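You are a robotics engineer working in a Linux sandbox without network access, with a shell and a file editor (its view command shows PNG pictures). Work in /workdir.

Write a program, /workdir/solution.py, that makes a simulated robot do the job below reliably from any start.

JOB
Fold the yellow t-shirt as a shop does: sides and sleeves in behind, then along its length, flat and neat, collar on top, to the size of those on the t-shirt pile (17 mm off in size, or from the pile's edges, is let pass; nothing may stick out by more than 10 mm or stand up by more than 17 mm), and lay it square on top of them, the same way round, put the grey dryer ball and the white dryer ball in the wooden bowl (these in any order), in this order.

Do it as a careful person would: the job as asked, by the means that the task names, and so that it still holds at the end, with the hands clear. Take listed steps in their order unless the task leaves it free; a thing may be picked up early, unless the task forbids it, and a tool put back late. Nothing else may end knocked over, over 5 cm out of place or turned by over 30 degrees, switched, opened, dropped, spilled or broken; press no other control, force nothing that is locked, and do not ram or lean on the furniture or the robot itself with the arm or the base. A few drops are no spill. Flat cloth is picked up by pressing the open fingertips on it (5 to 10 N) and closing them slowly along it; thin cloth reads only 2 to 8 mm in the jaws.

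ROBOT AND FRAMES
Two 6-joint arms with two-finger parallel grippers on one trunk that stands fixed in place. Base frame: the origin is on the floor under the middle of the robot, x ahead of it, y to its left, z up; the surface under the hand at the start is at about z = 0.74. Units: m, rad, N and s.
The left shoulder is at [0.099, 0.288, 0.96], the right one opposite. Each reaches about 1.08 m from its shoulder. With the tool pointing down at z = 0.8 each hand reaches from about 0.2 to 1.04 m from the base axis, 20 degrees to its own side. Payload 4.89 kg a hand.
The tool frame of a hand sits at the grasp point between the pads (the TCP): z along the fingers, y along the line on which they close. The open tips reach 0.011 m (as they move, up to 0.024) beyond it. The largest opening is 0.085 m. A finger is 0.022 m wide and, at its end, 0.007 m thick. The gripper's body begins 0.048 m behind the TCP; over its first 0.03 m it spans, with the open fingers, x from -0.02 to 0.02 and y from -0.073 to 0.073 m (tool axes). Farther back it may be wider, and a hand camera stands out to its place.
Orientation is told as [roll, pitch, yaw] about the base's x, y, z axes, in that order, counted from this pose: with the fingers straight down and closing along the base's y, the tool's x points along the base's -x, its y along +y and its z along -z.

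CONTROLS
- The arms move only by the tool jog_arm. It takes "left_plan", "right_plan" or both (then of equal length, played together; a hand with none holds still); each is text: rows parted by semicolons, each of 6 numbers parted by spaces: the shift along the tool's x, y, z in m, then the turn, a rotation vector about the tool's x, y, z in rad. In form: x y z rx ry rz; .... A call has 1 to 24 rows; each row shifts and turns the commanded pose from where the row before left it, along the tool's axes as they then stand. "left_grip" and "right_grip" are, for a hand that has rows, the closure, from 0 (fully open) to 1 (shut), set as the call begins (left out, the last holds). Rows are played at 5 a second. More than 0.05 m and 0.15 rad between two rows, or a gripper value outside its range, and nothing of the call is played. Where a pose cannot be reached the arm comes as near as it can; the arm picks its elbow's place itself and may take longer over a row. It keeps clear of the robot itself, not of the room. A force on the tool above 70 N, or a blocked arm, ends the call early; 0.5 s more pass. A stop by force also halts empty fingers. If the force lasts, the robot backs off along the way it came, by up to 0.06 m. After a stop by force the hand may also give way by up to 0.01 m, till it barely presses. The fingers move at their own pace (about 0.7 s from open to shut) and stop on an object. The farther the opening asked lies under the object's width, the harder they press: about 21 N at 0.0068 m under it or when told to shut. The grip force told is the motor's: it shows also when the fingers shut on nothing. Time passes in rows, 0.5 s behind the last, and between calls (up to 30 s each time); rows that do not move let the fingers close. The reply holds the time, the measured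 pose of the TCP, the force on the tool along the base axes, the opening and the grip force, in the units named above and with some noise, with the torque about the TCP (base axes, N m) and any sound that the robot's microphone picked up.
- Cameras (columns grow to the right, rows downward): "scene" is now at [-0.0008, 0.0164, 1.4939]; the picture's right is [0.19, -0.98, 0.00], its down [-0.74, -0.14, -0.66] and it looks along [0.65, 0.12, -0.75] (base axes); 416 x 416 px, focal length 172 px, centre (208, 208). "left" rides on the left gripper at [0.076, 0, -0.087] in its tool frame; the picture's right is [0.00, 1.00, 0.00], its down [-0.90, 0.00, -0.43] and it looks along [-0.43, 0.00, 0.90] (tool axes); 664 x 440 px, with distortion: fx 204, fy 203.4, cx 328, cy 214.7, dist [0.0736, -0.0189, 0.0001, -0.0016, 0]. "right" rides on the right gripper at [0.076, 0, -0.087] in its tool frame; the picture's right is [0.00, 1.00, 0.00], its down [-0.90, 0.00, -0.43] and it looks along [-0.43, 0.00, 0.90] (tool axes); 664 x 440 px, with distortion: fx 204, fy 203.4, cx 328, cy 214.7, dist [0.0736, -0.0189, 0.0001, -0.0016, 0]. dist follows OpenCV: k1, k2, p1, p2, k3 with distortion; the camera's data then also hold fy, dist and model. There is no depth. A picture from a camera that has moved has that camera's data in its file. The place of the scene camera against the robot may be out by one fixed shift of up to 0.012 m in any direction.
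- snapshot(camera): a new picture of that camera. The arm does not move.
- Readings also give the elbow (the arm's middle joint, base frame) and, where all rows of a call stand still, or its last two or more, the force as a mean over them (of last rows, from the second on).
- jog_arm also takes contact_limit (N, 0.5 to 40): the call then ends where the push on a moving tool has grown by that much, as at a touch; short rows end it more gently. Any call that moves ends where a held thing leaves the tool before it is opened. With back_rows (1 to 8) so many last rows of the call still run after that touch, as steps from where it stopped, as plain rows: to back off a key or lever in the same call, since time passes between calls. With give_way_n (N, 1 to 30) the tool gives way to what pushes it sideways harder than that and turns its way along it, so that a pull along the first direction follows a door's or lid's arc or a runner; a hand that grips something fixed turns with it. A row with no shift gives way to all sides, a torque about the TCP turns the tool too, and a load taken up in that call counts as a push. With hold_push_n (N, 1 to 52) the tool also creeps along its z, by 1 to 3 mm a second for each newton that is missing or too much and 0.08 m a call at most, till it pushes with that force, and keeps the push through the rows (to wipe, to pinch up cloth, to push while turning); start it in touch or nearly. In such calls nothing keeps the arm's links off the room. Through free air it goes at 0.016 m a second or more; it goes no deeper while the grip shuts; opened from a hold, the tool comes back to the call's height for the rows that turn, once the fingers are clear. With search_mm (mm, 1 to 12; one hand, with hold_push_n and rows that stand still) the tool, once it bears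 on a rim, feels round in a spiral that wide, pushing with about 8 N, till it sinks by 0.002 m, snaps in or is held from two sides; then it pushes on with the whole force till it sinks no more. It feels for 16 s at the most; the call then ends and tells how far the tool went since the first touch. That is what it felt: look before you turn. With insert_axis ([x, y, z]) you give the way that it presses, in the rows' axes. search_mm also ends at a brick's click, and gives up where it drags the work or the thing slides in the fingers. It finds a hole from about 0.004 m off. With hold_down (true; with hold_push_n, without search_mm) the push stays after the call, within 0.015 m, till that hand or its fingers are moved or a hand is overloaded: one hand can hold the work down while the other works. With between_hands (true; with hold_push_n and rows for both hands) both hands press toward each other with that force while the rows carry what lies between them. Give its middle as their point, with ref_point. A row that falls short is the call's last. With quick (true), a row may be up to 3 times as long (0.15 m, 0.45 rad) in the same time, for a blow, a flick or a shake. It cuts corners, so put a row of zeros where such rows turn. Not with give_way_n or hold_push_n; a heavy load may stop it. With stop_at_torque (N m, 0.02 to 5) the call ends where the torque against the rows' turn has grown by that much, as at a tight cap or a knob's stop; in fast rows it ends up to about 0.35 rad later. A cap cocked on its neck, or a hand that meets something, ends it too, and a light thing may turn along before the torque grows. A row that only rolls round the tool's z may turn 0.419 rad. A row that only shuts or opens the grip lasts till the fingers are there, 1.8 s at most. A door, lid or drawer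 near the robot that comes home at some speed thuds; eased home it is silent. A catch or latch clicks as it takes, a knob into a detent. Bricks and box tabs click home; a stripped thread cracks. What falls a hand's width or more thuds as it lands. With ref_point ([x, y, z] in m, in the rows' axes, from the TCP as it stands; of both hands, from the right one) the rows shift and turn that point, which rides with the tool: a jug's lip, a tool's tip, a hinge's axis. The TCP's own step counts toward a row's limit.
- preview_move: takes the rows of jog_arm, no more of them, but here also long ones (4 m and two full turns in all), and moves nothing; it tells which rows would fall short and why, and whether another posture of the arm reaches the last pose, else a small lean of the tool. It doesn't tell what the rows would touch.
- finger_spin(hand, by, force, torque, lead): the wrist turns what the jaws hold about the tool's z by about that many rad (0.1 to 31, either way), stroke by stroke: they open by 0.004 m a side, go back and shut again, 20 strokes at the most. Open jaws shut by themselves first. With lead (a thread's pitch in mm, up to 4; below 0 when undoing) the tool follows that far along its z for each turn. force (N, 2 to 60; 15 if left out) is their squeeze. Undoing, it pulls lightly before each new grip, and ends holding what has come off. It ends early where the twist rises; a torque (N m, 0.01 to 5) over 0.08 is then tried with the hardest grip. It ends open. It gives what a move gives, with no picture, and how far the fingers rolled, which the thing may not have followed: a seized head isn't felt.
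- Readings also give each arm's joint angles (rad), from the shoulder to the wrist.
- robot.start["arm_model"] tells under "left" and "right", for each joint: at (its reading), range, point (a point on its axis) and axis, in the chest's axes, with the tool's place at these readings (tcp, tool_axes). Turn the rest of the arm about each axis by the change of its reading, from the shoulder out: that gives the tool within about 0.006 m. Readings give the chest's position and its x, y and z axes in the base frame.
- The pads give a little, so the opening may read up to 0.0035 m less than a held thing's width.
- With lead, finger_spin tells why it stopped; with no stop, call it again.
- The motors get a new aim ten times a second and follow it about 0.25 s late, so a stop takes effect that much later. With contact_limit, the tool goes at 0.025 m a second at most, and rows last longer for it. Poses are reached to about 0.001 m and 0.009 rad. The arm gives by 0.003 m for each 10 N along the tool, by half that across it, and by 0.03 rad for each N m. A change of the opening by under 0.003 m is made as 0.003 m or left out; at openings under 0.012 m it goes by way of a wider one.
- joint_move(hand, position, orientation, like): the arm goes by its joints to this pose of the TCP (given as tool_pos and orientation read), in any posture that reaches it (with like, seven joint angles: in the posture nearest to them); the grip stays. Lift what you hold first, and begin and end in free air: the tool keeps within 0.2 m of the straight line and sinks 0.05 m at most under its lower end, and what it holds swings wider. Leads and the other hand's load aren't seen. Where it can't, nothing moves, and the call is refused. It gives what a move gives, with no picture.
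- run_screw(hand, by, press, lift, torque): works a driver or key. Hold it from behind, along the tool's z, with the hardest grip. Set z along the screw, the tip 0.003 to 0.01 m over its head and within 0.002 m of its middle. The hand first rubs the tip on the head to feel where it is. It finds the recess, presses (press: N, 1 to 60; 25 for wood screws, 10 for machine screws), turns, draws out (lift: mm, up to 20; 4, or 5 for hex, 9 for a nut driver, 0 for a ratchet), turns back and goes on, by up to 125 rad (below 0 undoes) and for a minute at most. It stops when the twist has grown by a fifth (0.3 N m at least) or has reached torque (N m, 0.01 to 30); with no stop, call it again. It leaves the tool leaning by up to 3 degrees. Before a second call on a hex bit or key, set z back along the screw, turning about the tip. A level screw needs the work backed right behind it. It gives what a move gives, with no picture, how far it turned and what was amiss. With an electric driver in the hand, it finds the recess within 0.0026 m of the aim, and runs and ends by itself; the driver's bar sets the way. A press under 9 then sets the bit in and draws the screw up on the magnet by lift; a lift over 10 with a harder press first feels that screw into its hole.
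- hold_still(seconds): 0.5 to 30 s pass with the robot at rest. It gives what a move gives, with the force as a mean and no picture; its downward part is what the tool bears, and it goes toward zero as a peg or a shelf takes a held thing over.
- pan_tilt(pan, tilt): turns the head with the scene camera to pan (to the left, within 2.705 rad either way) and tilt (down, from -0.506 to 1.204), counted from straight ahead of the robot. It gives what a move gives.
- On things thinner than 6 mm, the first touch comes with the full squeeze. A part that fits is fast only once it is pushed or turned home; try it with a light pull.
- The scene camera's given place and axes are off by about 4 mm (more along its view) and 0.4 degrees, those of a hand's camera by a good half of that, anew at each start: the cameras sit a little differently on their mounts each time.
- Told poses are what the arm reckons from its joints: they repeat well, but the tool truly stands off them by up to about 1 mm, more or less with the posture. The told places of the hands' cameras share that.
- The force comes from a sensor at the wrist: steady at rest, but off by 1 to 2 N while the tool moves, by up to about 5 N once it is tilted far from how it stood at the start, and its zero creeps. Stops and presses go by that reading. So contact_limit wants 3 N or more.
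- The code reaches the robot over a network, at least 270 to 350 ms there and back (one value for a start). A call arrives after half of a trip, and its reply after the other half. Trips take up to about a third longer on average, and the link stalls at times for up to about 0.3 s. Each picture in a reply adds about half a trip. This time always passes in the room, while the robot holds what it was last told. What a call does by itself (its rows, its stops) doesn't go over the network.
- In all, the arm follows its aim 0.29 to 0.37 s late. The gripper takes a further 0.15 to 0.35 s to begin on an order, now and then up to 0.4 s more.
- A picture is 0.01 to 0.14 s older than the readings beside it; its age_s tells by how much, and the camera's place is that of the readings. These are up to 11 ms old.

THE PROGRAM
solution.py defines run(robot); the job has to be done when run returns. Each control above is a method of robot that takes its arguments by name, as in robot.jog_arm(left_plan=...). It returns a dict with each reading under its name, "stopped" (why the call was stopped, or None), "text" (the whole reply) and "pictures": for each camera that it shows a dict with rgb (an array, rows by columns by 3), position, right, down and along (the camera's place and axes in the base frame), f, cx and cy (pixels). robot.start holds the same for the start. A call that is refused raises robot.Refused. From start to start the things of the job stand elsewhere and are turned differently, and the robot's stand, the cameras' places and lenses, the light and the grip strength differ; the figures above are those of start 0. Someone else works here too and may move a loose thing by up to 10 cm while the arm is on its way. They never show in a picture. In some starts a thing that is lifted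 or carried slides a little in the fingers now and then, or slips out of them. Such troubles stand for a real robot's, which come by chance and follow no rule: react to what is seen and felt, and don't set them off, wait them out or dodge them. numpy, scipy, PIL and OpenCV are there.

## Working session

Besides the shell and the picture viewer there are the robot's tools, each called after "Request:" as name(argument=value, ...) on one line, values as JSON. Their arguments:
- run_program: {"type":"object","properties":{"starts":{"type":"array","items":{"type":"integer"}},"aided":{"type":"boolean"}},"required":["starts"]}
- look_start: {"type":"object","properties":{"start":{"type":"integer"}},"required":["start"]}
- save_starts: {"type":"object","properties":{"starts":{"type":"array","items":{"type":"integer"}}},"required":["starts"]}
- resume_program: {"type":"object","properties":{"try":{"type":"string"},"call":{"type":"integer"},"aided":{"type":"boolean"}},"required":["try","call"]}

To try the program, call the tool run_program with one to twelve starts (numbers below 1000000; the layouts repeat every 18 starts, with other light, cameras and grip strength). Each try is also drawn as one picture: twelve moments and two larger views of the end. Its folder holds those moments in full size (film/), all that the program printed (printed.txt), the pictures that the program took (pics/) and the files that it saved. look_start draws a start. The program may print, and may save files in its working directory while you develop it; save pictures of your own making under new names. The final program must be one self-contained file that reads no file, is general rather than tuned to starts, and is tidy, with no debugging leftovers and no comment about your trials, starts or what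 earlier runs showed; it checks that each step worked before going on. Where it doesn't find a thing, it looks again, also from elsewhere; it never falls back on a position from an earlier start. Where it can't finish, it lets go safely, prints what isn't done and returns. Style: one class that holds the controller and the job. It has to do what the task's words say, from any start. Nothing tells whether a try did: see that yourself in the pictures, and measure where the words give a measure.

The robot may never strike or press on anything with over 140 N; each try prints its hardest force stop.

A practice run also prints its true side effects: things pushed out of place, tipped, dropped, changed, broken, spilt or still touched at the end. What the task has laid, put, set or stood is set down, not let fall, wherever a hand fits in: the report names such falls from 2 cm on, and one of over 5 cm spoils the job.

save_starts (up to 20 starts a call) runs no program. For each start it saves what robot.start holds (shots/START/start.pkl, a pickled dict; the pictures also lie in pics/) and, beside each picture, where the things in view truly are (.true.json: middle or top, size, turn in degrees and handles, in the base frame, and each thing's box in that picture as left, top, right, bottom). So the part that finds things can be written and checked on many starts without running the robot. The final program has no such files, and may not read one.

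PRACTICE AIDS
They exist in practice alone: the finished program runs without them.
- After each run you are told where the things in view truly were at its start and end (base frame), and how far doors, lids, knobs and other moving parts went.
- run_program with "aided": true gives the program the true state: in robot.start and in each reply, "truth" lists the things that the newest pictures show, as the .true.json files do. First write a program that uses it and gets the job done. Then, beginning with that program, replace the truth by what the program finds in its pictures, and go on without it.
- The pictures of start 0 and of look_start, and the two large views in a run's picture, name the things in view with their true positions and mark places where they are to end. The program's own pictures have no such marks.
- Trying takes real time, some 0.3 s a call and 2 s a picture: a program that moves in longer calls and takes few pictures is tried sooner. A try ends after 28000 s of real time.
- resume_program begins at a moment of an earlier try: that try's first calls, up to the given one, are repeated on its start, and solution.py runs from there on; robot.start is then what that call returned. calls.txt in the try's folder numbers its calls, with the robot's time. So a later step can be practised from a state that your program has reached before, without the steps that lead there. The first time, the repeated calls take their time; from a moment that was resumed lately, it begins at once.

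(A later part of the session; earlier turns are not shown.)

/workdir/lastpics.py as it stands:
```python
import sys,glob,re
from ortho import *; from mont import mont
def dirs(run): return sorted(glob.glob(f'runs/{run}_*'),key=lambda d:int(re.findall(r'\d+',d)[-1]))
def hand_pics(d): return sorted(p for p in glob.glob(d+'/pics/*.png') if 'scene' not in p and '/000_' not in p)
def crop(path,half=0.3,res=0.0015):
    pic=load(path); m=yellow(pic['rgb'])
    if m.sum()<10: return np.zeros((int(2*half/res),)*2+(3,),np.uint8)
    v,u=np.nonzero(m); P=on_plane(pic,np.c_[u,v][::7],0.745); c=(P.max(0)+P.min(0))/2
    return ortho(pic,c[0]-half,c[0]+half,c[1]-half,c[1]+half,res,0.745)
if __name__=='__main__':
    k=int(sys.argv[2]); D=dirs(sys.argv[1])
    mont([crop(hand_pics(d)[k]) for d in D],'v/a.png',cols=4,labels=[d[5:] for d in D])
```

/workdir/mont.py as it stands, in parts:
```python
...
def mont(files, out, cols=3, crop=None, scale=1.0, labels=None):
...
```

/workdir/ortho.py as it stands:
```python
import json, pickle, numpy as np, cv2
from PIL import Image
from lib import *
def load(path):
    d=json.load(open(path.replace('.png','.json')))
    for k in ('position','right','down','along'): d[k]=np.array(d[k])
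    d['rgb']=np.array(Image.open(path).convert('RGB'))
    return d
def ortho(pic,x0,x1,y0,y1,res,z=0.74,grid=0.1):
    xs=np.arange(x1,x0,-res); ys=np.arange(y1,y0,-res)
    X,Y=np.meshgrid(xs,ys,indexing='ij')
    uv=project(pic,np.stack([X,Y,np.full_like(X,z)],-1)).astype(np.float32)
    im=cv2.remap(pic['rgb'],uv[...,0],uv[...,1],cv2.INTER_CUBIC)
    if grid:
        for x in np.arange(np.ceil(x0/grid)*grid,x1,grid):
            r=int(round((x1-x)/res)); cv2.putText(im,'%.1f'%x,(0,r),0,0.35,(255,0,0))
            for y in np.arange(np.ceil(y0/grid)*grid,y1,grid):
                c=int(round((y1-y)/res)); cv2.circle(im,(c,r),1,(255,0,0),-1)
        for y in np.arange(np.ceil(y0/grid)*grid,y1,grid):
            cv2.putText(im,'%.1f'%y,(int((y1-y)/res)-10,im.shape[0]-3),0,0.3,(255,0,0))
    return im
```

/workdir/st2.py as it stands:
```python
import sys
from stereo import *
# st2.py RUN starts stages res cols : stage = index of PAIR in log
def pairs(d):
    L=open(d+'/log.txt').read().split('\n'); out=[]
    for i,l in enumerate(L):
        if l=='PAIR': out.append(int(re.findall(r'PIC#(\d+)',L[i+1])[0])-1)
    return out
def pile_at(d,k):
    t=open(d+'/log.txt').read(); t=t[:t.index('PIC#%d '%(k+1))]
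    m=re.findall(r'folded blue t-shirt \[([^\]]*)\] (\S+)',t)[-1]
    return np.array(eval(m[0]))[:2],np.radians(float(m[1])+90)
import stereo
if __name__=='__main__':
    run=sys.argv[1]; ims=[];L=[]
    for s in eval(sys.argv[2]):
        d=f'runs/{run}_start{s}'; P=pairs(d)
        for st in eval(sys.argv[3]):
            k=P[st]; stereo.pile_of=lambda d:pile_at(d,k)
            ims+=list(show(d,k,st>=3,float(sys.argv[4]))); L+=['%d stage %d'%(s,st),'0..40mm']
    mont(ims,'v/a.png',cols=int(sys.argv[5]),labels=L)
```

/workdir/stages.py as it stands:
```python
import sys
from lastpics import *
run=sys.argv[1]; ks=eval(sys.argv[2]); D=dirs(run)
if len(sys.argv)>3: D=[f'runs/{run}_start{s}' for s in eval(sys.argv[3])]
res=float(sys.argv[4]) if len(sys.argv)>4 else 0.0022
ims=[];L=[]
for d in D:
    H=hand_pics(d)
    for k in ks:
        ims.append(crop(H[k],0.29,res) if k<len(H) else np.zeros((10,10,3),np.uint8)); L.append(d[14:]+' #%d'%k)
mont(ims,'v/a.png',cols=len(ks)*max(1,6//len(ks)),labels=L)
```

View /workdir/runs/020_start15/film.png

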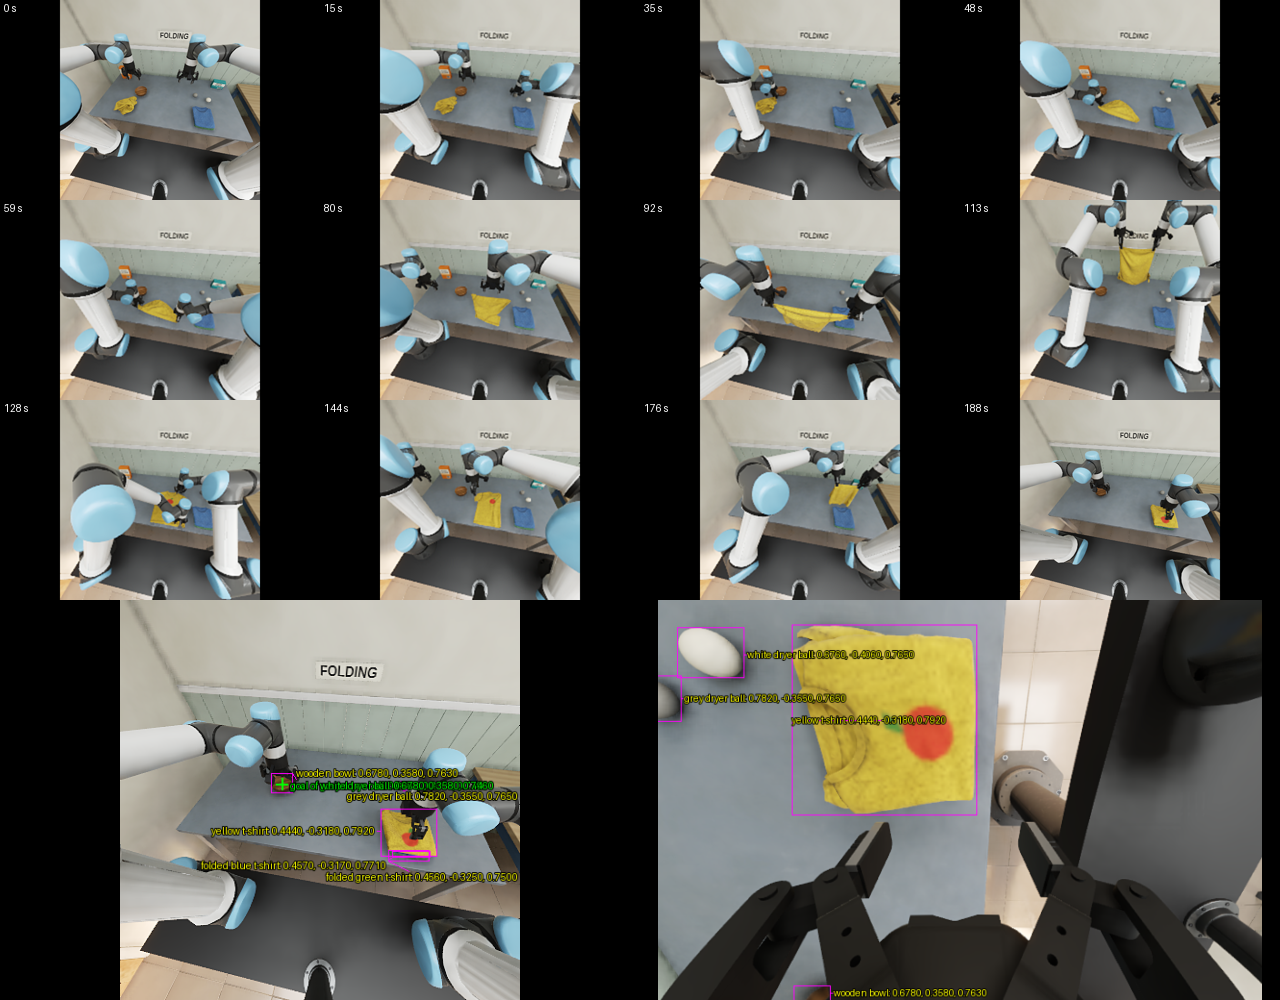

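```bash
cd /workdir; export OMP_NUM_THREADS=1 OPENBLAS_NUM_THREADS=1; python3 st2.py 020 '[15,9,14]' '[0,2,3]' 0.002 6; cat stereo.py | head -70
```

```text
import sys,re,json
from lastpics import *
exec(open('src/a_head.py').read())
def heights(a,b,mid,half,z0,z1,res=0.001,sig=5):
    s=np.arange(-half,half,res); X,Y=np.meshgrid(mid[0]-s,mid[1]-s,indexing='ij')
    def hp(p):
        g=p['rgb'].astype(np.float32).mean(2); g=np.log(g+5); return cv2.GaussianBlur(g,(0,0),0.7)-cv2.GaussianBlur(g,(0,0),2.5)
    A,B=hp(a),hp(b); Z=np.arange(z0,z1,0.001); C=[]; G=lambda x:cv2.GaussianBlur(x,(0,0),sig)
    for z in Z:
        P=np.dstack([X,Y,np.full_like(X,z)]); v=[]
        for p,im in ((a,A),(b,B)):
            uv=project(p,P).astype(np.float32); v.append(cv2.remap(im,uv[...,0],uv[...,1],cv2.INTER_CUBIC))
        C.append(G(v[0]*v[1])/np.sqrt(G(v[0]**2)*G(v[1]**2)+1e-12))
    C=np.array(C); H=Z[C.argmax(0)]; H=cv2.medianBlur(H.astype(np.float32),5)
    uv=project(a,np.dstack([X,Y,H])).astype(np.float32); rgb=cv2.remap(a['rgb'],uv[...,0],uv[...,1],cv2.INTER_LINEAR)
    return H,C.max(0),rgb,X,Y
def pile_of(d):
    m=re.findall(r'folded blue t-shirt \[([^\]]*)\] (\S+)',open(d+'/log.txt').read())[-1]
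    return np.array(eval(m[0]))[:2],np.radians(float(m[1])+90)
def show(d,k,onpile,res=0.001):
    Hs=hand_pics(d); a,b=load(Hs[k]),load(Hs[k+1]); base=0.782 if onpile else 0.74
    v,u=np.nonzero(yellow(a['rgb'])); P=on_plane(a,np.c_[u,v][::7],base+0.01); mid=(P.max(0)+P.min(0))/2; half=0.15 if onpile else 0.24
    if onpile: mid,ang=pile_of(d)
    H,c,rgb,X,Y=heights(a,b,mid,half,base-0.005,base+0.06,res,0.005/res)
    flat=cv2.remap(a['rgb'],*project(a,np.dstack([X,Y,np.full_like(X,base+0.014)])).astype(np.float32).transpose(2,0,1),cv2.INTER_LINEAR)
    col=cv2.applyColorMap(np.uint8(np.clip((H-base)/0.04,0,1)*255),cv2.COLORMAP_JET)[...,::-1].copy(); col[(yellow(flat)==0)|(c<0.25)]=0
    if onpile:
        u=heading(ang); box=np.array([mid+i*u*0.1145+j*left_of(u)*0.0945 for i,j in ((1,1),(1,-1),(-1,-1),(-1,1))])
        for im in (col,flat): cv2.polylines(im,[np.int32((mid+half-box)[:,::-1]/res)],True,(255,255,255) if im is col else (0,0,0),1)
    return flat,col
if __name__=='__main__':
    run=sys.argv[1]; ims=[];L=[]
    for s in eval(sys.argv[2]):
        for k,onp in eval(sys.argv[3]):
            ims+=list(show(f'runs/{run}_start{s}',k,onp,float(sys.argv[4]))); L+=['%d %d'%(s,k),'0..40mm']
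    mont(ims,'v/a.png',cols=int(sys.argv[5]),labels=L)
```

View /workdir/v/a.png

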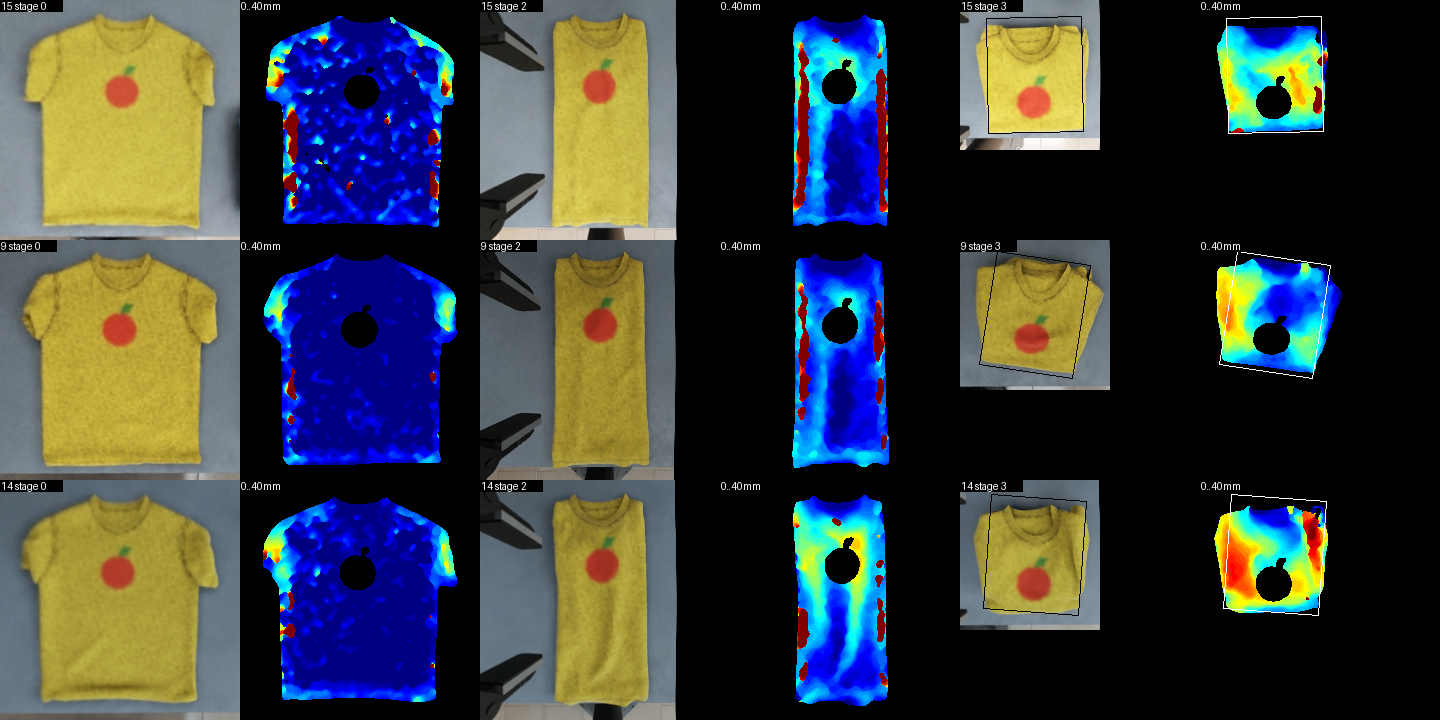

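```bash
cd /workdir; for d in $(ls -d runs/020_*); do echo "== $d"; grep -E "^(fit|drag|ends|sleeves|hem) " $d/log.txt | awk '{ if ($1=="fit") printf "[%s h%s n%s %s%s a%s p%s %s] ", $2,$4,$6,$8,$9,$(NF-4),$(NF-2),$NF; else printf "%s ", $1 }' | cut -c1-900; echo; done; cat src/x_layouts.py | cut -c1-2500
```

```text
== runs/020_start0
[0.32 h0.00 n0.00 [0.980. a0.036 p0 44] drag [0.40 h0.00 n0.76 [0.790.01] a0.048 p1 11] ends [0.53 h0.57 n0.00 [0.0.25] a0.061 p0 38] drag [0.38 h0.00 n0.00 [0.20. a0.055 p0 -85] ends [0.41 h0.00 n0.63 [0.820.85] a0.049 p0 -174] drag [0.38 h0.00 n0.11 [0.0.21] a0.068 p0 -61] ends [0.61 h0.00 n0.85 [0.870.22] a0.085 p0 142] sleeves [0.80 h0.00 n1.00 [0.010.89] a0.107 p0 111] sleeves [0.83 h1.00 n0.00 [0.380.26] a0.101 p0 1] hem [1.19 h1.00 n1.00 [0.430.45] a0.137 p1 1] 

== runs/020_start1
[0.34 h0.00 n0.00 [0.990. a0.037 p0 18] drag [0.38 h0.00 n0.00 [0.230. a0.062 p0 -103] ends [0.63 h0.00 n0.00 [0.441. a0.095 p0 137] sleeves [0.92 h1.00 n0.00 [0.780.41] a0.105 p0 -5] hem [1.18 h1.00 n1.00 [0.430.31] a0.139 p1 1] 

== runs/020_start13
[0.34 h0.00 n0.00 [0.970. a0.038 p0 30] drag [0.42 h0.51 n0.00 [0.0.07] a0.062 p0 -150] ends [0.65 h0.00 n0.26 [0.41. a0.091 p0 136] sleeves [0.90 h1.00 n0.00 [0.780.3 a0.101 p0 -8] hem [1.23 h1.00 n1.00 [0.470.37] a0.142 p1 0] 

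== runs/020_start14
[0.33 h0.00 n0.00 [0.980. a0.036 p0 25] drag [0.35 h0.00 n0.00 [0.260. a0.058 p0 -105] ends [0.78 h0.00 n0.68 [0.561. a0.098 p0 146] sleeves [0.93 h1.00 n0.00 [0.780.49] a0.102 p0 -5] hem [1.10 h1.00 n1.00 [0.340.31] a0.132 p1 -0] 

== runs/020_start15
[0.32 h0.00 n0.00 [0.980. a0.037 p0 53] drag [0.46 h0.17 n0.00 [0.270. a0.062 p0 129] ends [0.63 h0.00 n0.68 [0.570.99] a0.095 p0 144] sleeves [0.91 h1.00 n0.00 [0.770.49] a0.103 p0 -5] hem [1.15 h1.00 n1.00 [0.30.43] a0.136 p1 -1] 

== runs/020_start17
[0.33 h0.00 n0.00 [0.970. a0.038 p0 33] drag [0.38 h0.72 n0.00 [0.0.] a0.053 p0 -158] ends [0.74 h0.00 n0.71 [0.561. a0.097 p0 146] sleeves [0.90 h1.00 n0.00 [0.780.4 a0.103 p0 -7] hem [1.19 h1.00 n1.00 [0.450.42] a0.139 p1 -0] 

== runs/020_start2
[0.34 h0.00 n0.00 [0.970. a0.037 p0 48] drag [0.42 h0.25 n0.00 [0.0.13] a0.058 p0 -150] ends [0.75 h0.00 n0.68 [0.550.99] a0.100 p0 145] sleeves [0.84 h1.00 n0.00 [0.770.35] a0.102 p0 -6] hem [1.18 h1.00 n1.00 [0.460.34] a0.141 p1 -0] 

== runs/020_start3
[0.33 h0.00 n0.00 [0.980. a0.037 p0 38] drag [0.40 h0.00 n0.71 [0.660.57] a0.060 p0 -2] ends [0.60 h0.00 n0.20 [0.430.73] a0.094 p0 141] drag [0.43 h0.00 n0.00 [0.0.23] a0.056 p0 84] ends [0.41 h0.00 n0.00 [0.0.26] a0.056 p0 86] ends [0.42 h0.00 n0.00 [0.0.26] a0.056 p0 89] ends [0.41 h0.00 n0.00 [0.0.22] a0.056 p0 92] ends [0.42 h0.00 n0.00 [0.0.21] a0.056 p0 95] ends [0.42 h0.00 n0.00 [0.0.21] a0.056 p0 97] ends [0.42 h0.00 n0.00 [0.0.21] a0.056 p0 100] ends [0.41 h0.00 n0.00 [0.0.21] a0.056 p0 102] ends [0.42 h0.00 n0.00 [0.0.21] a0.056 p0 105] ends [0.37 h0.00 n0.00 [0.0.21] a0.057 p0 107] ends [0.36 h0.00 n0.00 [0.0.21] a0.058 p0 109] ends [0.33 h0.00 n0.79 [0.20. a0.059 p0 -71] ends [0.32 h0.00 n0.79 [0.20. a0.059 p0 -69] ends 

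== runs/020_start5
[0.32 h0.00 n0.00 [0.980. a0.036 p0 31] drag [0.36 h0.00 n0.00 [0.20. a0.055 p0 -104] ends [0.72 h0.00 n0.86 [0.481. a0.095 p0 138] sleeves [0.92 h1.00 n0.00 [0.790.45] a0.101 p0 -7] hem [1.19 h1.00 n1.00 [0.40.43] a0.135 p1 0] 

== runs/020_start6
[0.33 h0.00 n0.00 [0.990. a0.036 p0 24] drag [0.41 h0.00 n0.88 [0.20.55] a0.058 p1 -1] ends [0.77 h0.00 n0.71 [0.571. a0.098 p0 143] sleeves [0.88 h1.00 n0.00 [0.750.3 a0.102 p0 -6] hem [1.19 h1.00 n1.00 [0.480.32] a0.138 p1 0] 

== runs/020_start7
[0.34 h0.00 n0.00 [0.960. a0.039 p0 45] drag [0.40 h0.32 n0.00 [0.0.13] a0.060 p1 -152] ends [0.72 h0.00 n0.68 [0.551. a0.101 p0 145] sleeves [0.93 h1.00 n0.00 [0.780.41] a0.109 p0 -5] hem [1.23 h1.00 n1.00 [0.460.45] a0.146 p1 0] 

== runs/020_start9
[0.33 h0.00 n0.00 [0.970. a0.038 p0 34] drag [0.37 h0.00 n0.66 [0.160.64] a0.065 p0 14] ends [0.61 h0.00 n0.23 [0.431. a0.088 p0 143] sleeves [0.83 h1.00 n0.00 [0.750.22] a0.096 p0 -8] hem [1.16 h1.00 n1.00 [0.410.34] a0.138 p1 0] 


LAYOUTS = {(494, 420): (0, 0.3, 0.03, (0.662, 0.4), (0.473, -0.317, 0.0), [(0.778, -0.198), (0.672, -0.347)]), (354, 384): (1, 0.19, 0.03, (0.628, 0.461), (0.367, -0.388, 6), [(0.479, -0.232), (0.608, -0.27)]), (611, 424): (2, 0.44, -0.02, (0.843, 0.452), (0.606, -0.427, 6.0), [(0.925, -0.195), (0.864, -0.4)]), (321, 374): (3, 0.19, -0.07, (0.542, 0.274), (0.379, -0.399, 2.0), [(0.693, -0.32), (0.641, -0.406)]), (574, 255): (4, 0.4, -0.08, (0.796, 0.45), (0.574, -0.441, -4.0), [(0.782, -0.323), (0.837, -0.48)]), (651, 487): (5, 0.48, 0.08, (0.896, 0.532), (0.65, -0.3, 0), [(0.928, -0.128), (0.901, -0.276)]), (354, 476): (6, 0.19, 0.03, (0.592, 0.304), (0.358, -0.367, 4.0), [(0.597, -0.302), (0.677, -0.347)]), (409, 11): (7, 0.24, -0.42, (0.577, 0.045), (0.419, -0.775, 12.0), [(0.721, -0.731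), (0.624, -0.74)]), (475, 352): (8, 0.3, 0.02, (0.662, 0.345), (0.464, -0.299, 10.0), [(0.763, -0.246), (0.696, -0.382)]), (639, 383): (9, 0.45, -0.07, (0.843, 0.313), (0.62, -0.427, -9.0), [(0.948, -0.212), (0.889, -0.429)]), (592, 344): (10, 0.4, -0.07, (0.784, 0.364), (0.563, -0.463, -2.0), [(0.855, -0.326), (0.767, -0.392)]), (578, 351): (11, 0.4, -0.03, (0.744, 0.371), (0.576, -0.378, 0.0), [(0.875, -0.294), (0.771, -0.487)]), (477, 449): (12, 0.29, 0.03, (0.694, 0.431), (0.456, -0.371, 0.0), [(0.694, -0.265), (0.758, -0.379)]), (610, -50): (13, 0.45, -0.42, (0.851, 0.019), (0.62, -0.8, 0), [(0.812, -0.723), (0.809, -0.824)]), (616, 309): (14, 0.44, -0.01, (0.839, 0.501), (0.623, -0.435, -4.0), [(0.788, -0.236), (0.906, -0.439)]), (473, 453): (15, 0.29, 0.03, (0.678, 0.358), (0.457, -0.317, 1.0), [(0.725, -0.271), (0.676, -0.406)]), (545, 489): (16, 0.35, 0.06, (0.742, 0.362), (0.516, -0.314, 0.0), [(0.84, -0.097), (0.728, -0.309)]), (735, 302): (17, 0.54, 0.0, (0.96, 0.426), (0.723, -0.332, -3.0), [(0.923, -0.341), (0.916, -0.441)])}
```

```bash
cd /workdir; python3 stages.py 020 '[2,3,4,5,6]' '[15,9,14,1,5,7]' 0.003; grep -n "shirt top" runs/020_start15/log.txt | tail -4; grep -n -i "true\|truly\|end" runs/020_start15/printed.txt | head; ls runs/020_start15
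```

```text
153:       shirt top 0.764 own [[0.318, 0.047, 0.744], [0.314, -0.048, 0.742], [0.637, 0.023, 0.741], [0.658, -0.018, 0.752]] neck [0.739, 0.0, 0.742] corners [[0.729, -0.089, 0.751], [0.733, 0.089, 0.751], [0.317, 0.102, 0.748], [0.313, -0.097, 0.752]]
160:       shirt top 0.764 own [[0.318, 0.047, 0.744], [0.314, -0.048, 0.742], [0.637, 0.023, 0.741], [0.658, -0.018, 0.752]] neck [0.739, 0.0, 0.742] corners [[0.729, -0.089, 0.751], [0.733, 0.089, 0.751], [0.317, 0.102, 0.748], [0.313, -0.097, 0.752]]
174:       shirt top 0.814 own [[0.558, -0.242, 0.793], [0.559, -0.434, 0.761], [0.478, -0.329, 0.787], [0.48, -0.315, 0.797]] neck [0.541, -0.307, 0.789] corners [[0.559, -0.434, 0.761], [0.557, -0.219, 0.797], [0.343, -0.222, 0.802], [0.35, -0.417, 0.794]]
183:       shirt top 0.814 own [[0.558, -0.242, 0.793], [0.559, -0.434, 0.761], [0.478, -0.329, 0.787], [0.48, -0.315, 0.797]] neck [0.541, -0.307, 0.789] corners [[0.559, -0.434, 0.761], [0.557, -0.219, 0.797], [0.343, -0.222, 0.802], [0.35, -0.417, 0.794]]
calls.txt
film
film.png
log.txt
pics
printed.txt
solution.py
```

View /workdir/v/a.png

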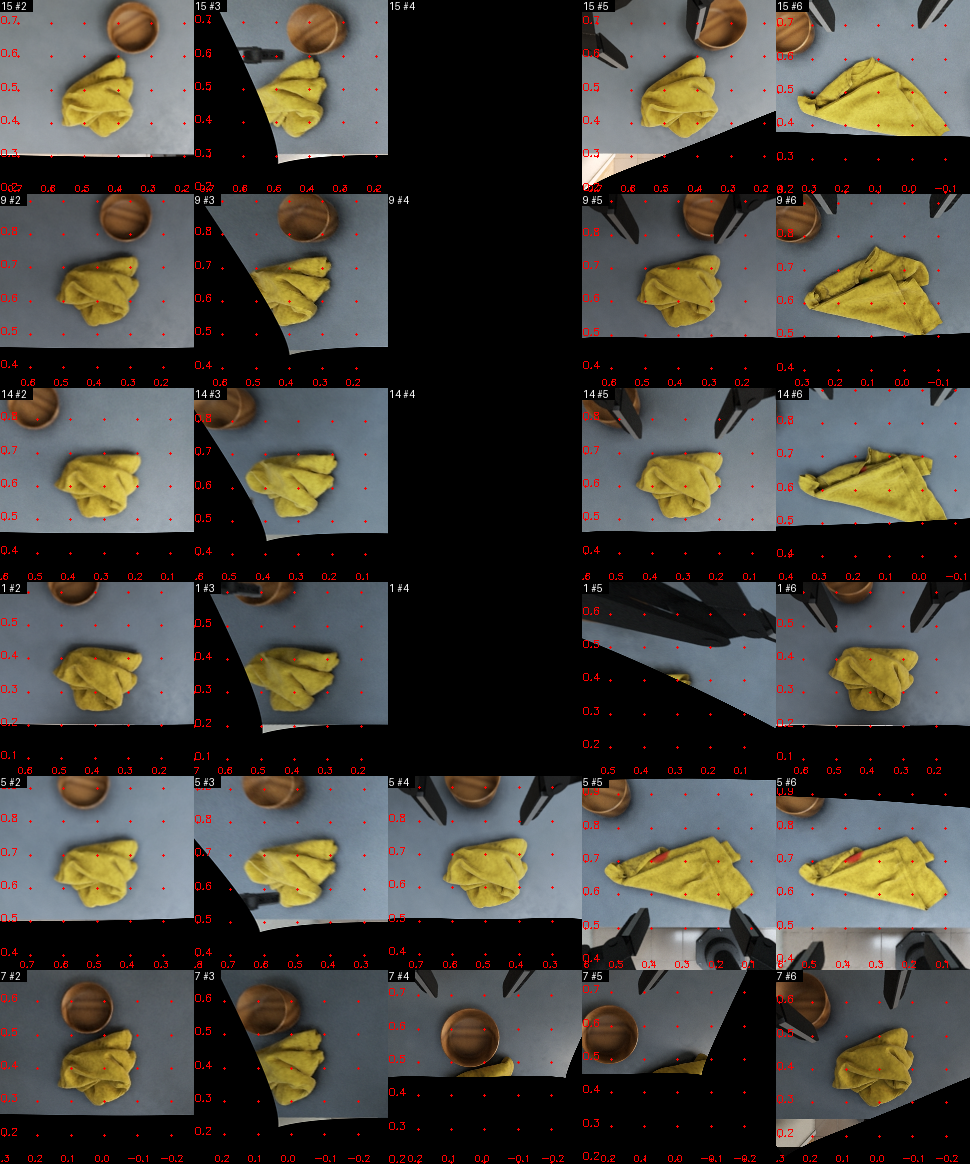

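```bash
cd /workdir; cat > fits.py <<'E'
import sys
from lastpics import *
# fits.py RUN starts keyword res cols : the last picture before each log line that begins with keyword
run=sys.argv[1]; ims=[];L=[]
for s in eval(sys.argv[2]):
    d=f'runs/{run}_start{s}'; H=hand_pics(d); k=None
    for l in open(d+'/log.txt'):
        m=re.findall(r'PIC#(\d+)',l)
        if m: k=int(m[0])
        if re.match(sys.argv[3],l): ims.append(crop(H[k],float(sys.argv[6]) if len(sys.argv)>6 else 0.29,float(sys.argv[4]))); L.append('%d #%d %s'%(s,k,l[:22]))
mont(ims,'v/a.png',cols=int(sys.argv[5]),labels=L)
E
python3 fits.py 020 '[15,9,14]' 'fit ' 0.0022 5
```

```text
(no output)
```

View /workdir/v/a.png

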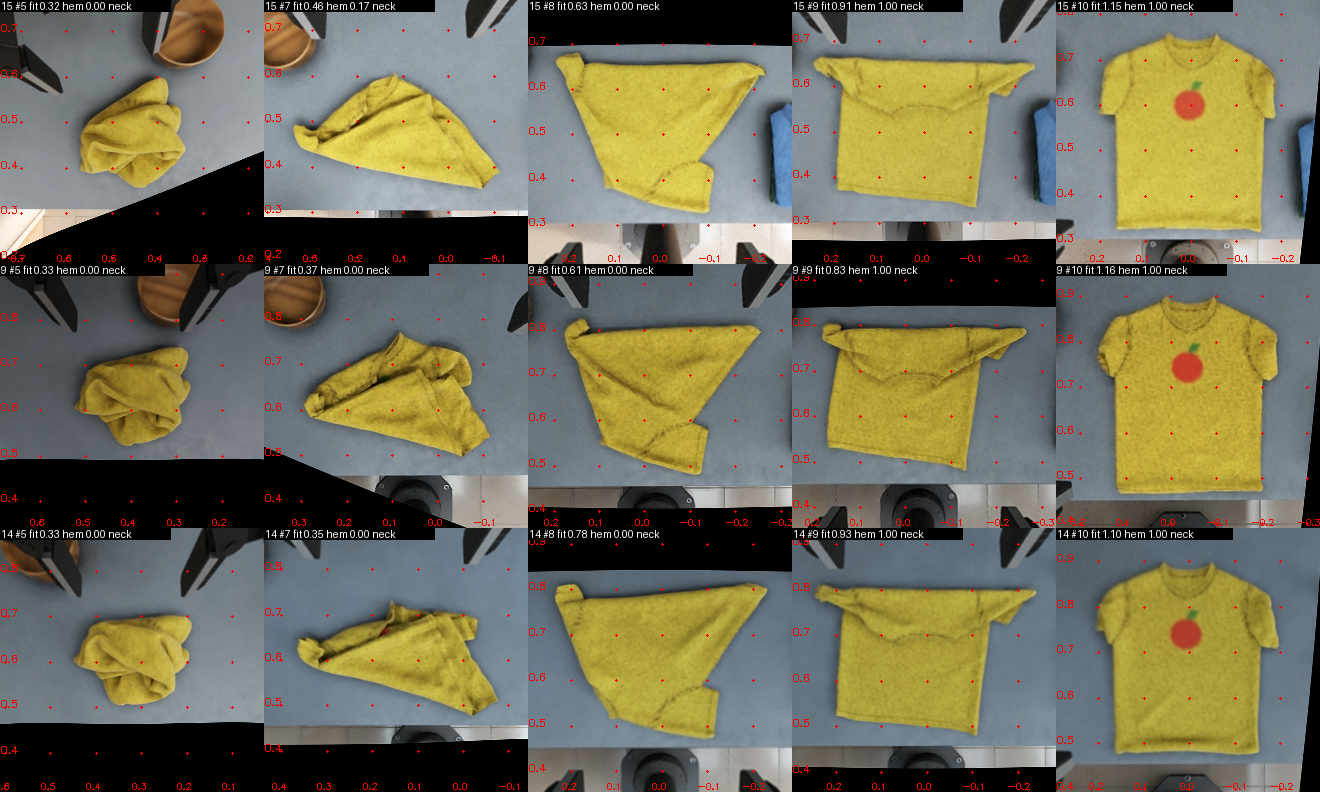

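```bash
cd /workdir; grep -n -B9 -A3 "70 N\|force" runs/020_start3/log.txt | sed -n 1,48p | cut -c1-330; grep -h "o0.000" runs/020_start15/log.txt | cut -c1-200 | head -20
```

```text
28-       white dryer ball [0.641, -0.406, 0.765]
29-       wooden bowl [0.542, 0.274, 0.763]
30-       folded blue t-shirt [0.379, -0.399, 0.771] -88.0
31-[28] t 11.5 n2 o0.085  |r [0.691, -0.323, 0.805, 0.0, 0.0, 0.0] F0.1 w0.0852
32-[33] t 14.2 n3 o0.085  |r [0.691, -0.323, 0.761, 0.0, 0.0, 0.0] F0.4 w0.0852
33-[38] t 16.5 n4 o0.040  |r [0.691, -0.323, 0.75, 0.0, 0.0, 0.0] F1.5 w0.0512
34-[44] t 19.1 n4 o0.040  |r [0.691, -0.323, 0.86, 0.0, 0.0, 0.0] F-0.5 w0.0496
35-[50] t 21.2 n3 o0.040  |l [0.6, 0.15, 0.99, 0.0, 0.0, 0.0] F0.1 w0.0396 |r [0.735, -0.46, 0.86, 0.0, 0.0, 0.0] F-0.1 w0.0496
36-[53] t 22.5 n2 o0.040  |r [0.735, -0.46, 0.805, 0.0, 0.0, 0.0] F0.2 w0.0496
37:[59] t 26.0 n6 o0.040 stopped in row 6 (right hand): the force on the tool changed by as much as was asked; the  |r [0.736, -0.461, 0.751, -0.002, -0.004, 0.0] F1.0 w0.0496
38:touch 0.0011 stopped in row 6 (right hand): the force on the tool changed by as much as was asked; the commanded pose now lies on the row's line, as far along as the tool got
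39-[62] t 28.1 n4 o0.060  |r [0.736, -0.461, 0.754, -0.002, -0.004, 0.0] F0.4 w0.0608
40-[65] t 29.8 n4 o0.060  |r [0.736, -0.461, 0.864, -0.002, -0.004, 0.0] F0.0 w0.0608
41-[68] t 32.4 n5 o0.085  |l [0.369, 0.392, 0.912, 0.0, 0.12, 0.0] F-0.1 w0.0852 |r [0.45, -0.15, 0.99, 0.0, 0.0, 0.0] F0.1 w0.0852
--
98-       shirt top 0.799 own [[0.379, 0.002, 0.788], [0.404, 0.292, 0.775], [0.385, -0.049, 0.77], [0.542, -0.062, 0.741]] neck [0.379, -0.093, 0.758] corners [[0.409, 0.288, 0.76], [0.402, 0.292, 0.765], [0.341, -0.088, 0.756], [0.558, -0.117, 0.745]]
99-       grey dryer ball [0.738, -0.46, 0.765]
100-       white dryer ball [0.641, -0.406, 0.765]
101-       wooden bowl [0.542, 0.274, 0.763]
102-fit 0.43 hem 0.00 neck 0.00 sleeves [0.   0.23] area 0.056 print 0 along 84
103-ends 0.021980906871942665
104-[974] t 102.7 n8 o0.040  |l [0.398, 0.274, 0.76, -1.299, 0.0, 0.0] F-0.1 w0.0408 |r [0.545, -0.101, 0.76, -0.899, 0.0, 0.0] F0.6 w0.0404
105-[1025] t 105.0 n4 o0.040  |l [0.398, 0.274, 0.74, -1.299, 0.0, 0.0] F2.2 w0.0404 |r [0.545, -0.101, 0.74, -0.899, 0.0, 0.0] F8.2 w0.04
106-[1073] t 106.5 n3 o0.040  |l [0.398, 0.274, 0.739, -1.299, 0.0, 0.0] F6.2 w0.0408 |r [0.545, -0.101, 0.741, -0.899, 0.0, 0.0] F8.1 w0.04
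107:[1142] t 108.8 n4 o0.000 stopped in row 4 (left hand): the force on the tool passed its limit at 70 N (the readings |l [0.399, 0.275, 0.74, -1.299, 0.002, 0.001] F3.2 w0.004 |r [0.546, -0.1, 0.743, -0.894, -0.004, 0.0] F3.1 w0.0056
108-[1195] t 110.3 n3 o0.000  |l [0.399, 0.275, 0.77, -1.299, 0.002, 0.001] F0.0 w0.004 |r [0.546, -0.1, 0.77, -0.894, -0.004, 0.0] F0.0 w0.0056
109-[1258] t 112.4 n3 o0.040  |l [0.399, 0.275, 0.77, -1.299, 0.002, 0.001] F0.3 w0.04 |r [0.546, -0.1, 0.77, -0.894, -0.004, 0.0] F0.5 w0.0396
110-[1261] t 114.4 n5 o0.040  |l [0.399, 0.275, 0.88, -1.299, 0.002, 0.001] F-0.2 w0.04 |r [0.546, -0.1, 0.88, -0.894, -0.004, 0.0] F0.1 w0.0396
--
113-       shirt top 0.799 own [[0.381, 0.002, 0.788], [0.385, 0.301, 0.76], [0.389, -0.049, 0.77], [0.546, -0.068, 0.741]] neck [0.387, -0.095, 0.757] corners [[0.396, 0.295, 0.744], [0.377, 0.295, 0.761], [0.349, -0.09, 0.756], [0.568, -0.116, 0.747]]
114-       grey dryer ball [0.738, -0.46, 0.765]
115-       white dryer ball [0.641, -0.406, 0.765]
116-       wooden bowl [0.542, 0.274, 0.763]
117-fit 0.41 hem 0.00 neck 0.00 sleeves [0.   0.26] area 0.056 print 0 along 86
118-ends 0.02359811708256195
119-[1289] t 119.5 n8 o0.040  |l [0.389, 0.283, 0.76, -1.398, 0.0, 0.0] F0.5 w0.0404 |r [0.552, -0.102, 0.76, -0.962, 0.0, 0.0] F0.3 w0.0408
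120-[1324] t 121.2 n4 o0.040  |l [0.389, 0.283, 0.74, -1.398, 0.0, 0.0] F0.2 w0.0404 |r [0.552, -0.102, 0.74, -0.962, 0.0, 0.0] F5.2 w0.0408
121-[1358] t 122.7 n3 o0.040  |l [0.389, 0.283, 0.738, -1.398, 0.0, 0.0] F5.8 w0.0408 |r [0.552, -0.102, 0.74, -0.962, 0.0, 0.0] F5.1 w0.0408
122:[1388] t 124.5 n4 o0.000 stopped in row 1 (left hand): the force on the tool passed its limit at 70 N (the readings |l [0.387, 0.283, 0.741, -1.4, 0.007, -0.001] F-0.7 w0.0028 |r [0.553, -0.101, 0.742, -0.962, -0.006, -0.007] F2.7 w0.0116
123-[1421] t 126.1 n3 o0.000  |l [0.387, 0.283, 0.77, -1.4, 0.007, -0.001] F0.6 w0.0028 |r [0.553, -0.101, 0.77, -0.962, -0.006, -0.007] F0.4 w0.0048
124-[1450] t 127.6 n3 o0.040  |l [0.387, 0.283, 0.77, -1.4, 0.007, -0.001] F0.5 w0.0396 |r [0.553, -0.101, 0.77, -0.962, -0.006, -0.007] F0.7 w0.04
125-[1454] t 129.5 n5 o0.040  |l [0.387, 0.283, 0.88, -1.4, 0.007, -0.001] F0.6 w0.0396 |r [0.553, -0.101, 0.88, -0.962, -0.006, -0.007] F0.0 w0.04
--
128-       shirt top 0.799 own [[0.385, 0.001, 0.788], [0.377, 0.3, 0.759], [0.396, -0.049, 0.77], [0.55, -0.07, 0.741]] neck [0.399, -0.097, 0.757] corners [[0.577, -0.113, 0.746], [0.385, 0.298, 0.751], [0.369, 0.293, 0.753], [0.361, -0.094, 0.755]]
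129-       grey dryer ball [0.738, -0.46, 0.765]
130-       white dryer ball [0.641, -0.406, 0.765]
131-       wooden bowl [0.542, 0.274, 0.763]
132-fit 0.42 hem 0.00 neck 0.00 sleeves [0.   0.26] area 0.056 print 0 along 89
[202] t 39.7 n4 o0.000  |l [0.579, 0.397, 0.739, -0.468, 0.0, 0.0] F8.4 w0.0041
[298] t 44.1 n17 o0.000  |l [0.535, -0.152, 1.175, -0.468, 0.0, 0.0] F-0.5 w0.0041
[429] t 48.5 n17 o0.000  |l [0.48, 0.305, 0.755, -0.468, 0.0, 0.0] F0.3 w0.0041
[700] t 69.1 n4 o0.000  |l [0.475, 0.322, 0.738, 1.128, 0.0, 0.0] F-1.3 w0.0041 |r [0.392, -0.089, 0.741, 1.384, 0.0, 0.0] F14.7 w0.0029
[797] t 74.9 n24 o0.000  |l [0.64, 0.219, 0.744, 1.326, 0.4, 0.0] F0.7 w0.0041 |r [0.64, -0.209, 0.744, 1.582, 0.4, 0.0] F0.9 w0.0029
[902] t 87.9 n4 o0.000  |l [0.657, 0.215, 0.739, 0.769, 0.0, 0.0] F7.1 w0.0048 |r [0.35, -0.083, 0.74, 0.769, 0.0, 0.0] F8.4 w0.0041
[991] t 91.5 n13 o0.000  |l [0.27, 0.226, 1.065, 1.571, 0.0, 0.0] F-0.5 w0.0048 |r [0.27, -0.216, 1.065, 1.571, 0.0, 0.0] F-1.3 w0.0036
[1100] t 95.4 n13 o0.000  |l [0.64, 0.226, 0.744, 1.571, 0.4, 0.0] F1.3 w0.0048 |r [0.64, -0.216, 0.744, 1.571, 0.4, 0.0] F0.3 w0.0036
[1256] t 108.2 n4 o0.000  |l [0.389, 0.172, 0.74, 1.483, 0.0, 0.0] F8.0 w0.0029 |r [0.356, -0.092, 0.74, 1.483, 0.0, 0.0] F9.8 w0.0031
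[1392] t 112.6 n17 o0.000  |l [0.836, 0.142, 1.185, 1.607, -0.25, 0.0] F-0.8 w0.0029 |r [0.836, -0.132, 1.185, 1.607, -0.217, -0.125] F-0.5 w0.0031
[1484] t 117.0 n17 o0.000  |l [0.346, 0.142, 0.744, 1.607, -0.4, 0.0] F-0.1 w0.0029 |r [0.346, -0.132, 0.744, 1.607, -0.4, 0.0] F-1.0 w0.0031
[1649] t 132.5 n4 o0.000  |l [0.345, -0.09, 0.74, 0.002, 0.0, 0.0] F8.2 w0.0041 |r [0.714, -0.089, 0.74, 0.002, 0.0, 0.0] F8.1 w0.0041
[1734] t 136.5 n15 o0.000  |l [0.345, -0.105, 0.744, 0.002, 0.001, -0.35] F2.2 w0.0043 |r [0.714, -0.104, 0.744, 0.002, 0.001, -0.35] F0.7 w0.0041
[1876] t 150.8 n4 o0.000  |l [0.712, 0.066, 0.739, 0.01, 0.0, 0.0] F7.5 w0.0043 |r [0.34, 0.071, 0.741, 0.01, 0.0, 0.0] F9.3 w0.0036
[1973] t 154.8 n15 o0.000  |l [0.712, 0.081, 0.744, 0.01, -0.003, 0.35] F1.5 w0.0043 |r [0.34, 0.086, 0.744, 0.01, -0.003, 0.35] F2.8 w0.0036
[2158] t 171.9 n4 o0.000  |l [0.538, 0.078, 0.74, -1.581, 0.003, 0.3] F7.8 w0.0065 |r [0.537, -0.082, 0.74, 1.56, -0.003, -0.3] F8.7 w0.0084
[2295] t 176.1 n16 o0.000  |l [0.591, -0.199, 1.007, -1.543, -0.008, 0.3] F0.1 w0.006 |r [0.596, -0.362, 1.007, 1.599, 0.008, -0.3] F0.4 w0.0077
[2429] t 180.3 n16 o0.000  |l [0.357, -0.237, 0.788, -1.538, -0.26, 0.292] F3.4 w0.0065 |r [0.363, -0.401, 0.788, 1.603, -0.136, -0.368] F2.3 w0.0079
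```

```bash
cd /workdir; python3 fits.py 020 '[3,0]' 'fit ' 0.003 8
```

```text
(no output)
```

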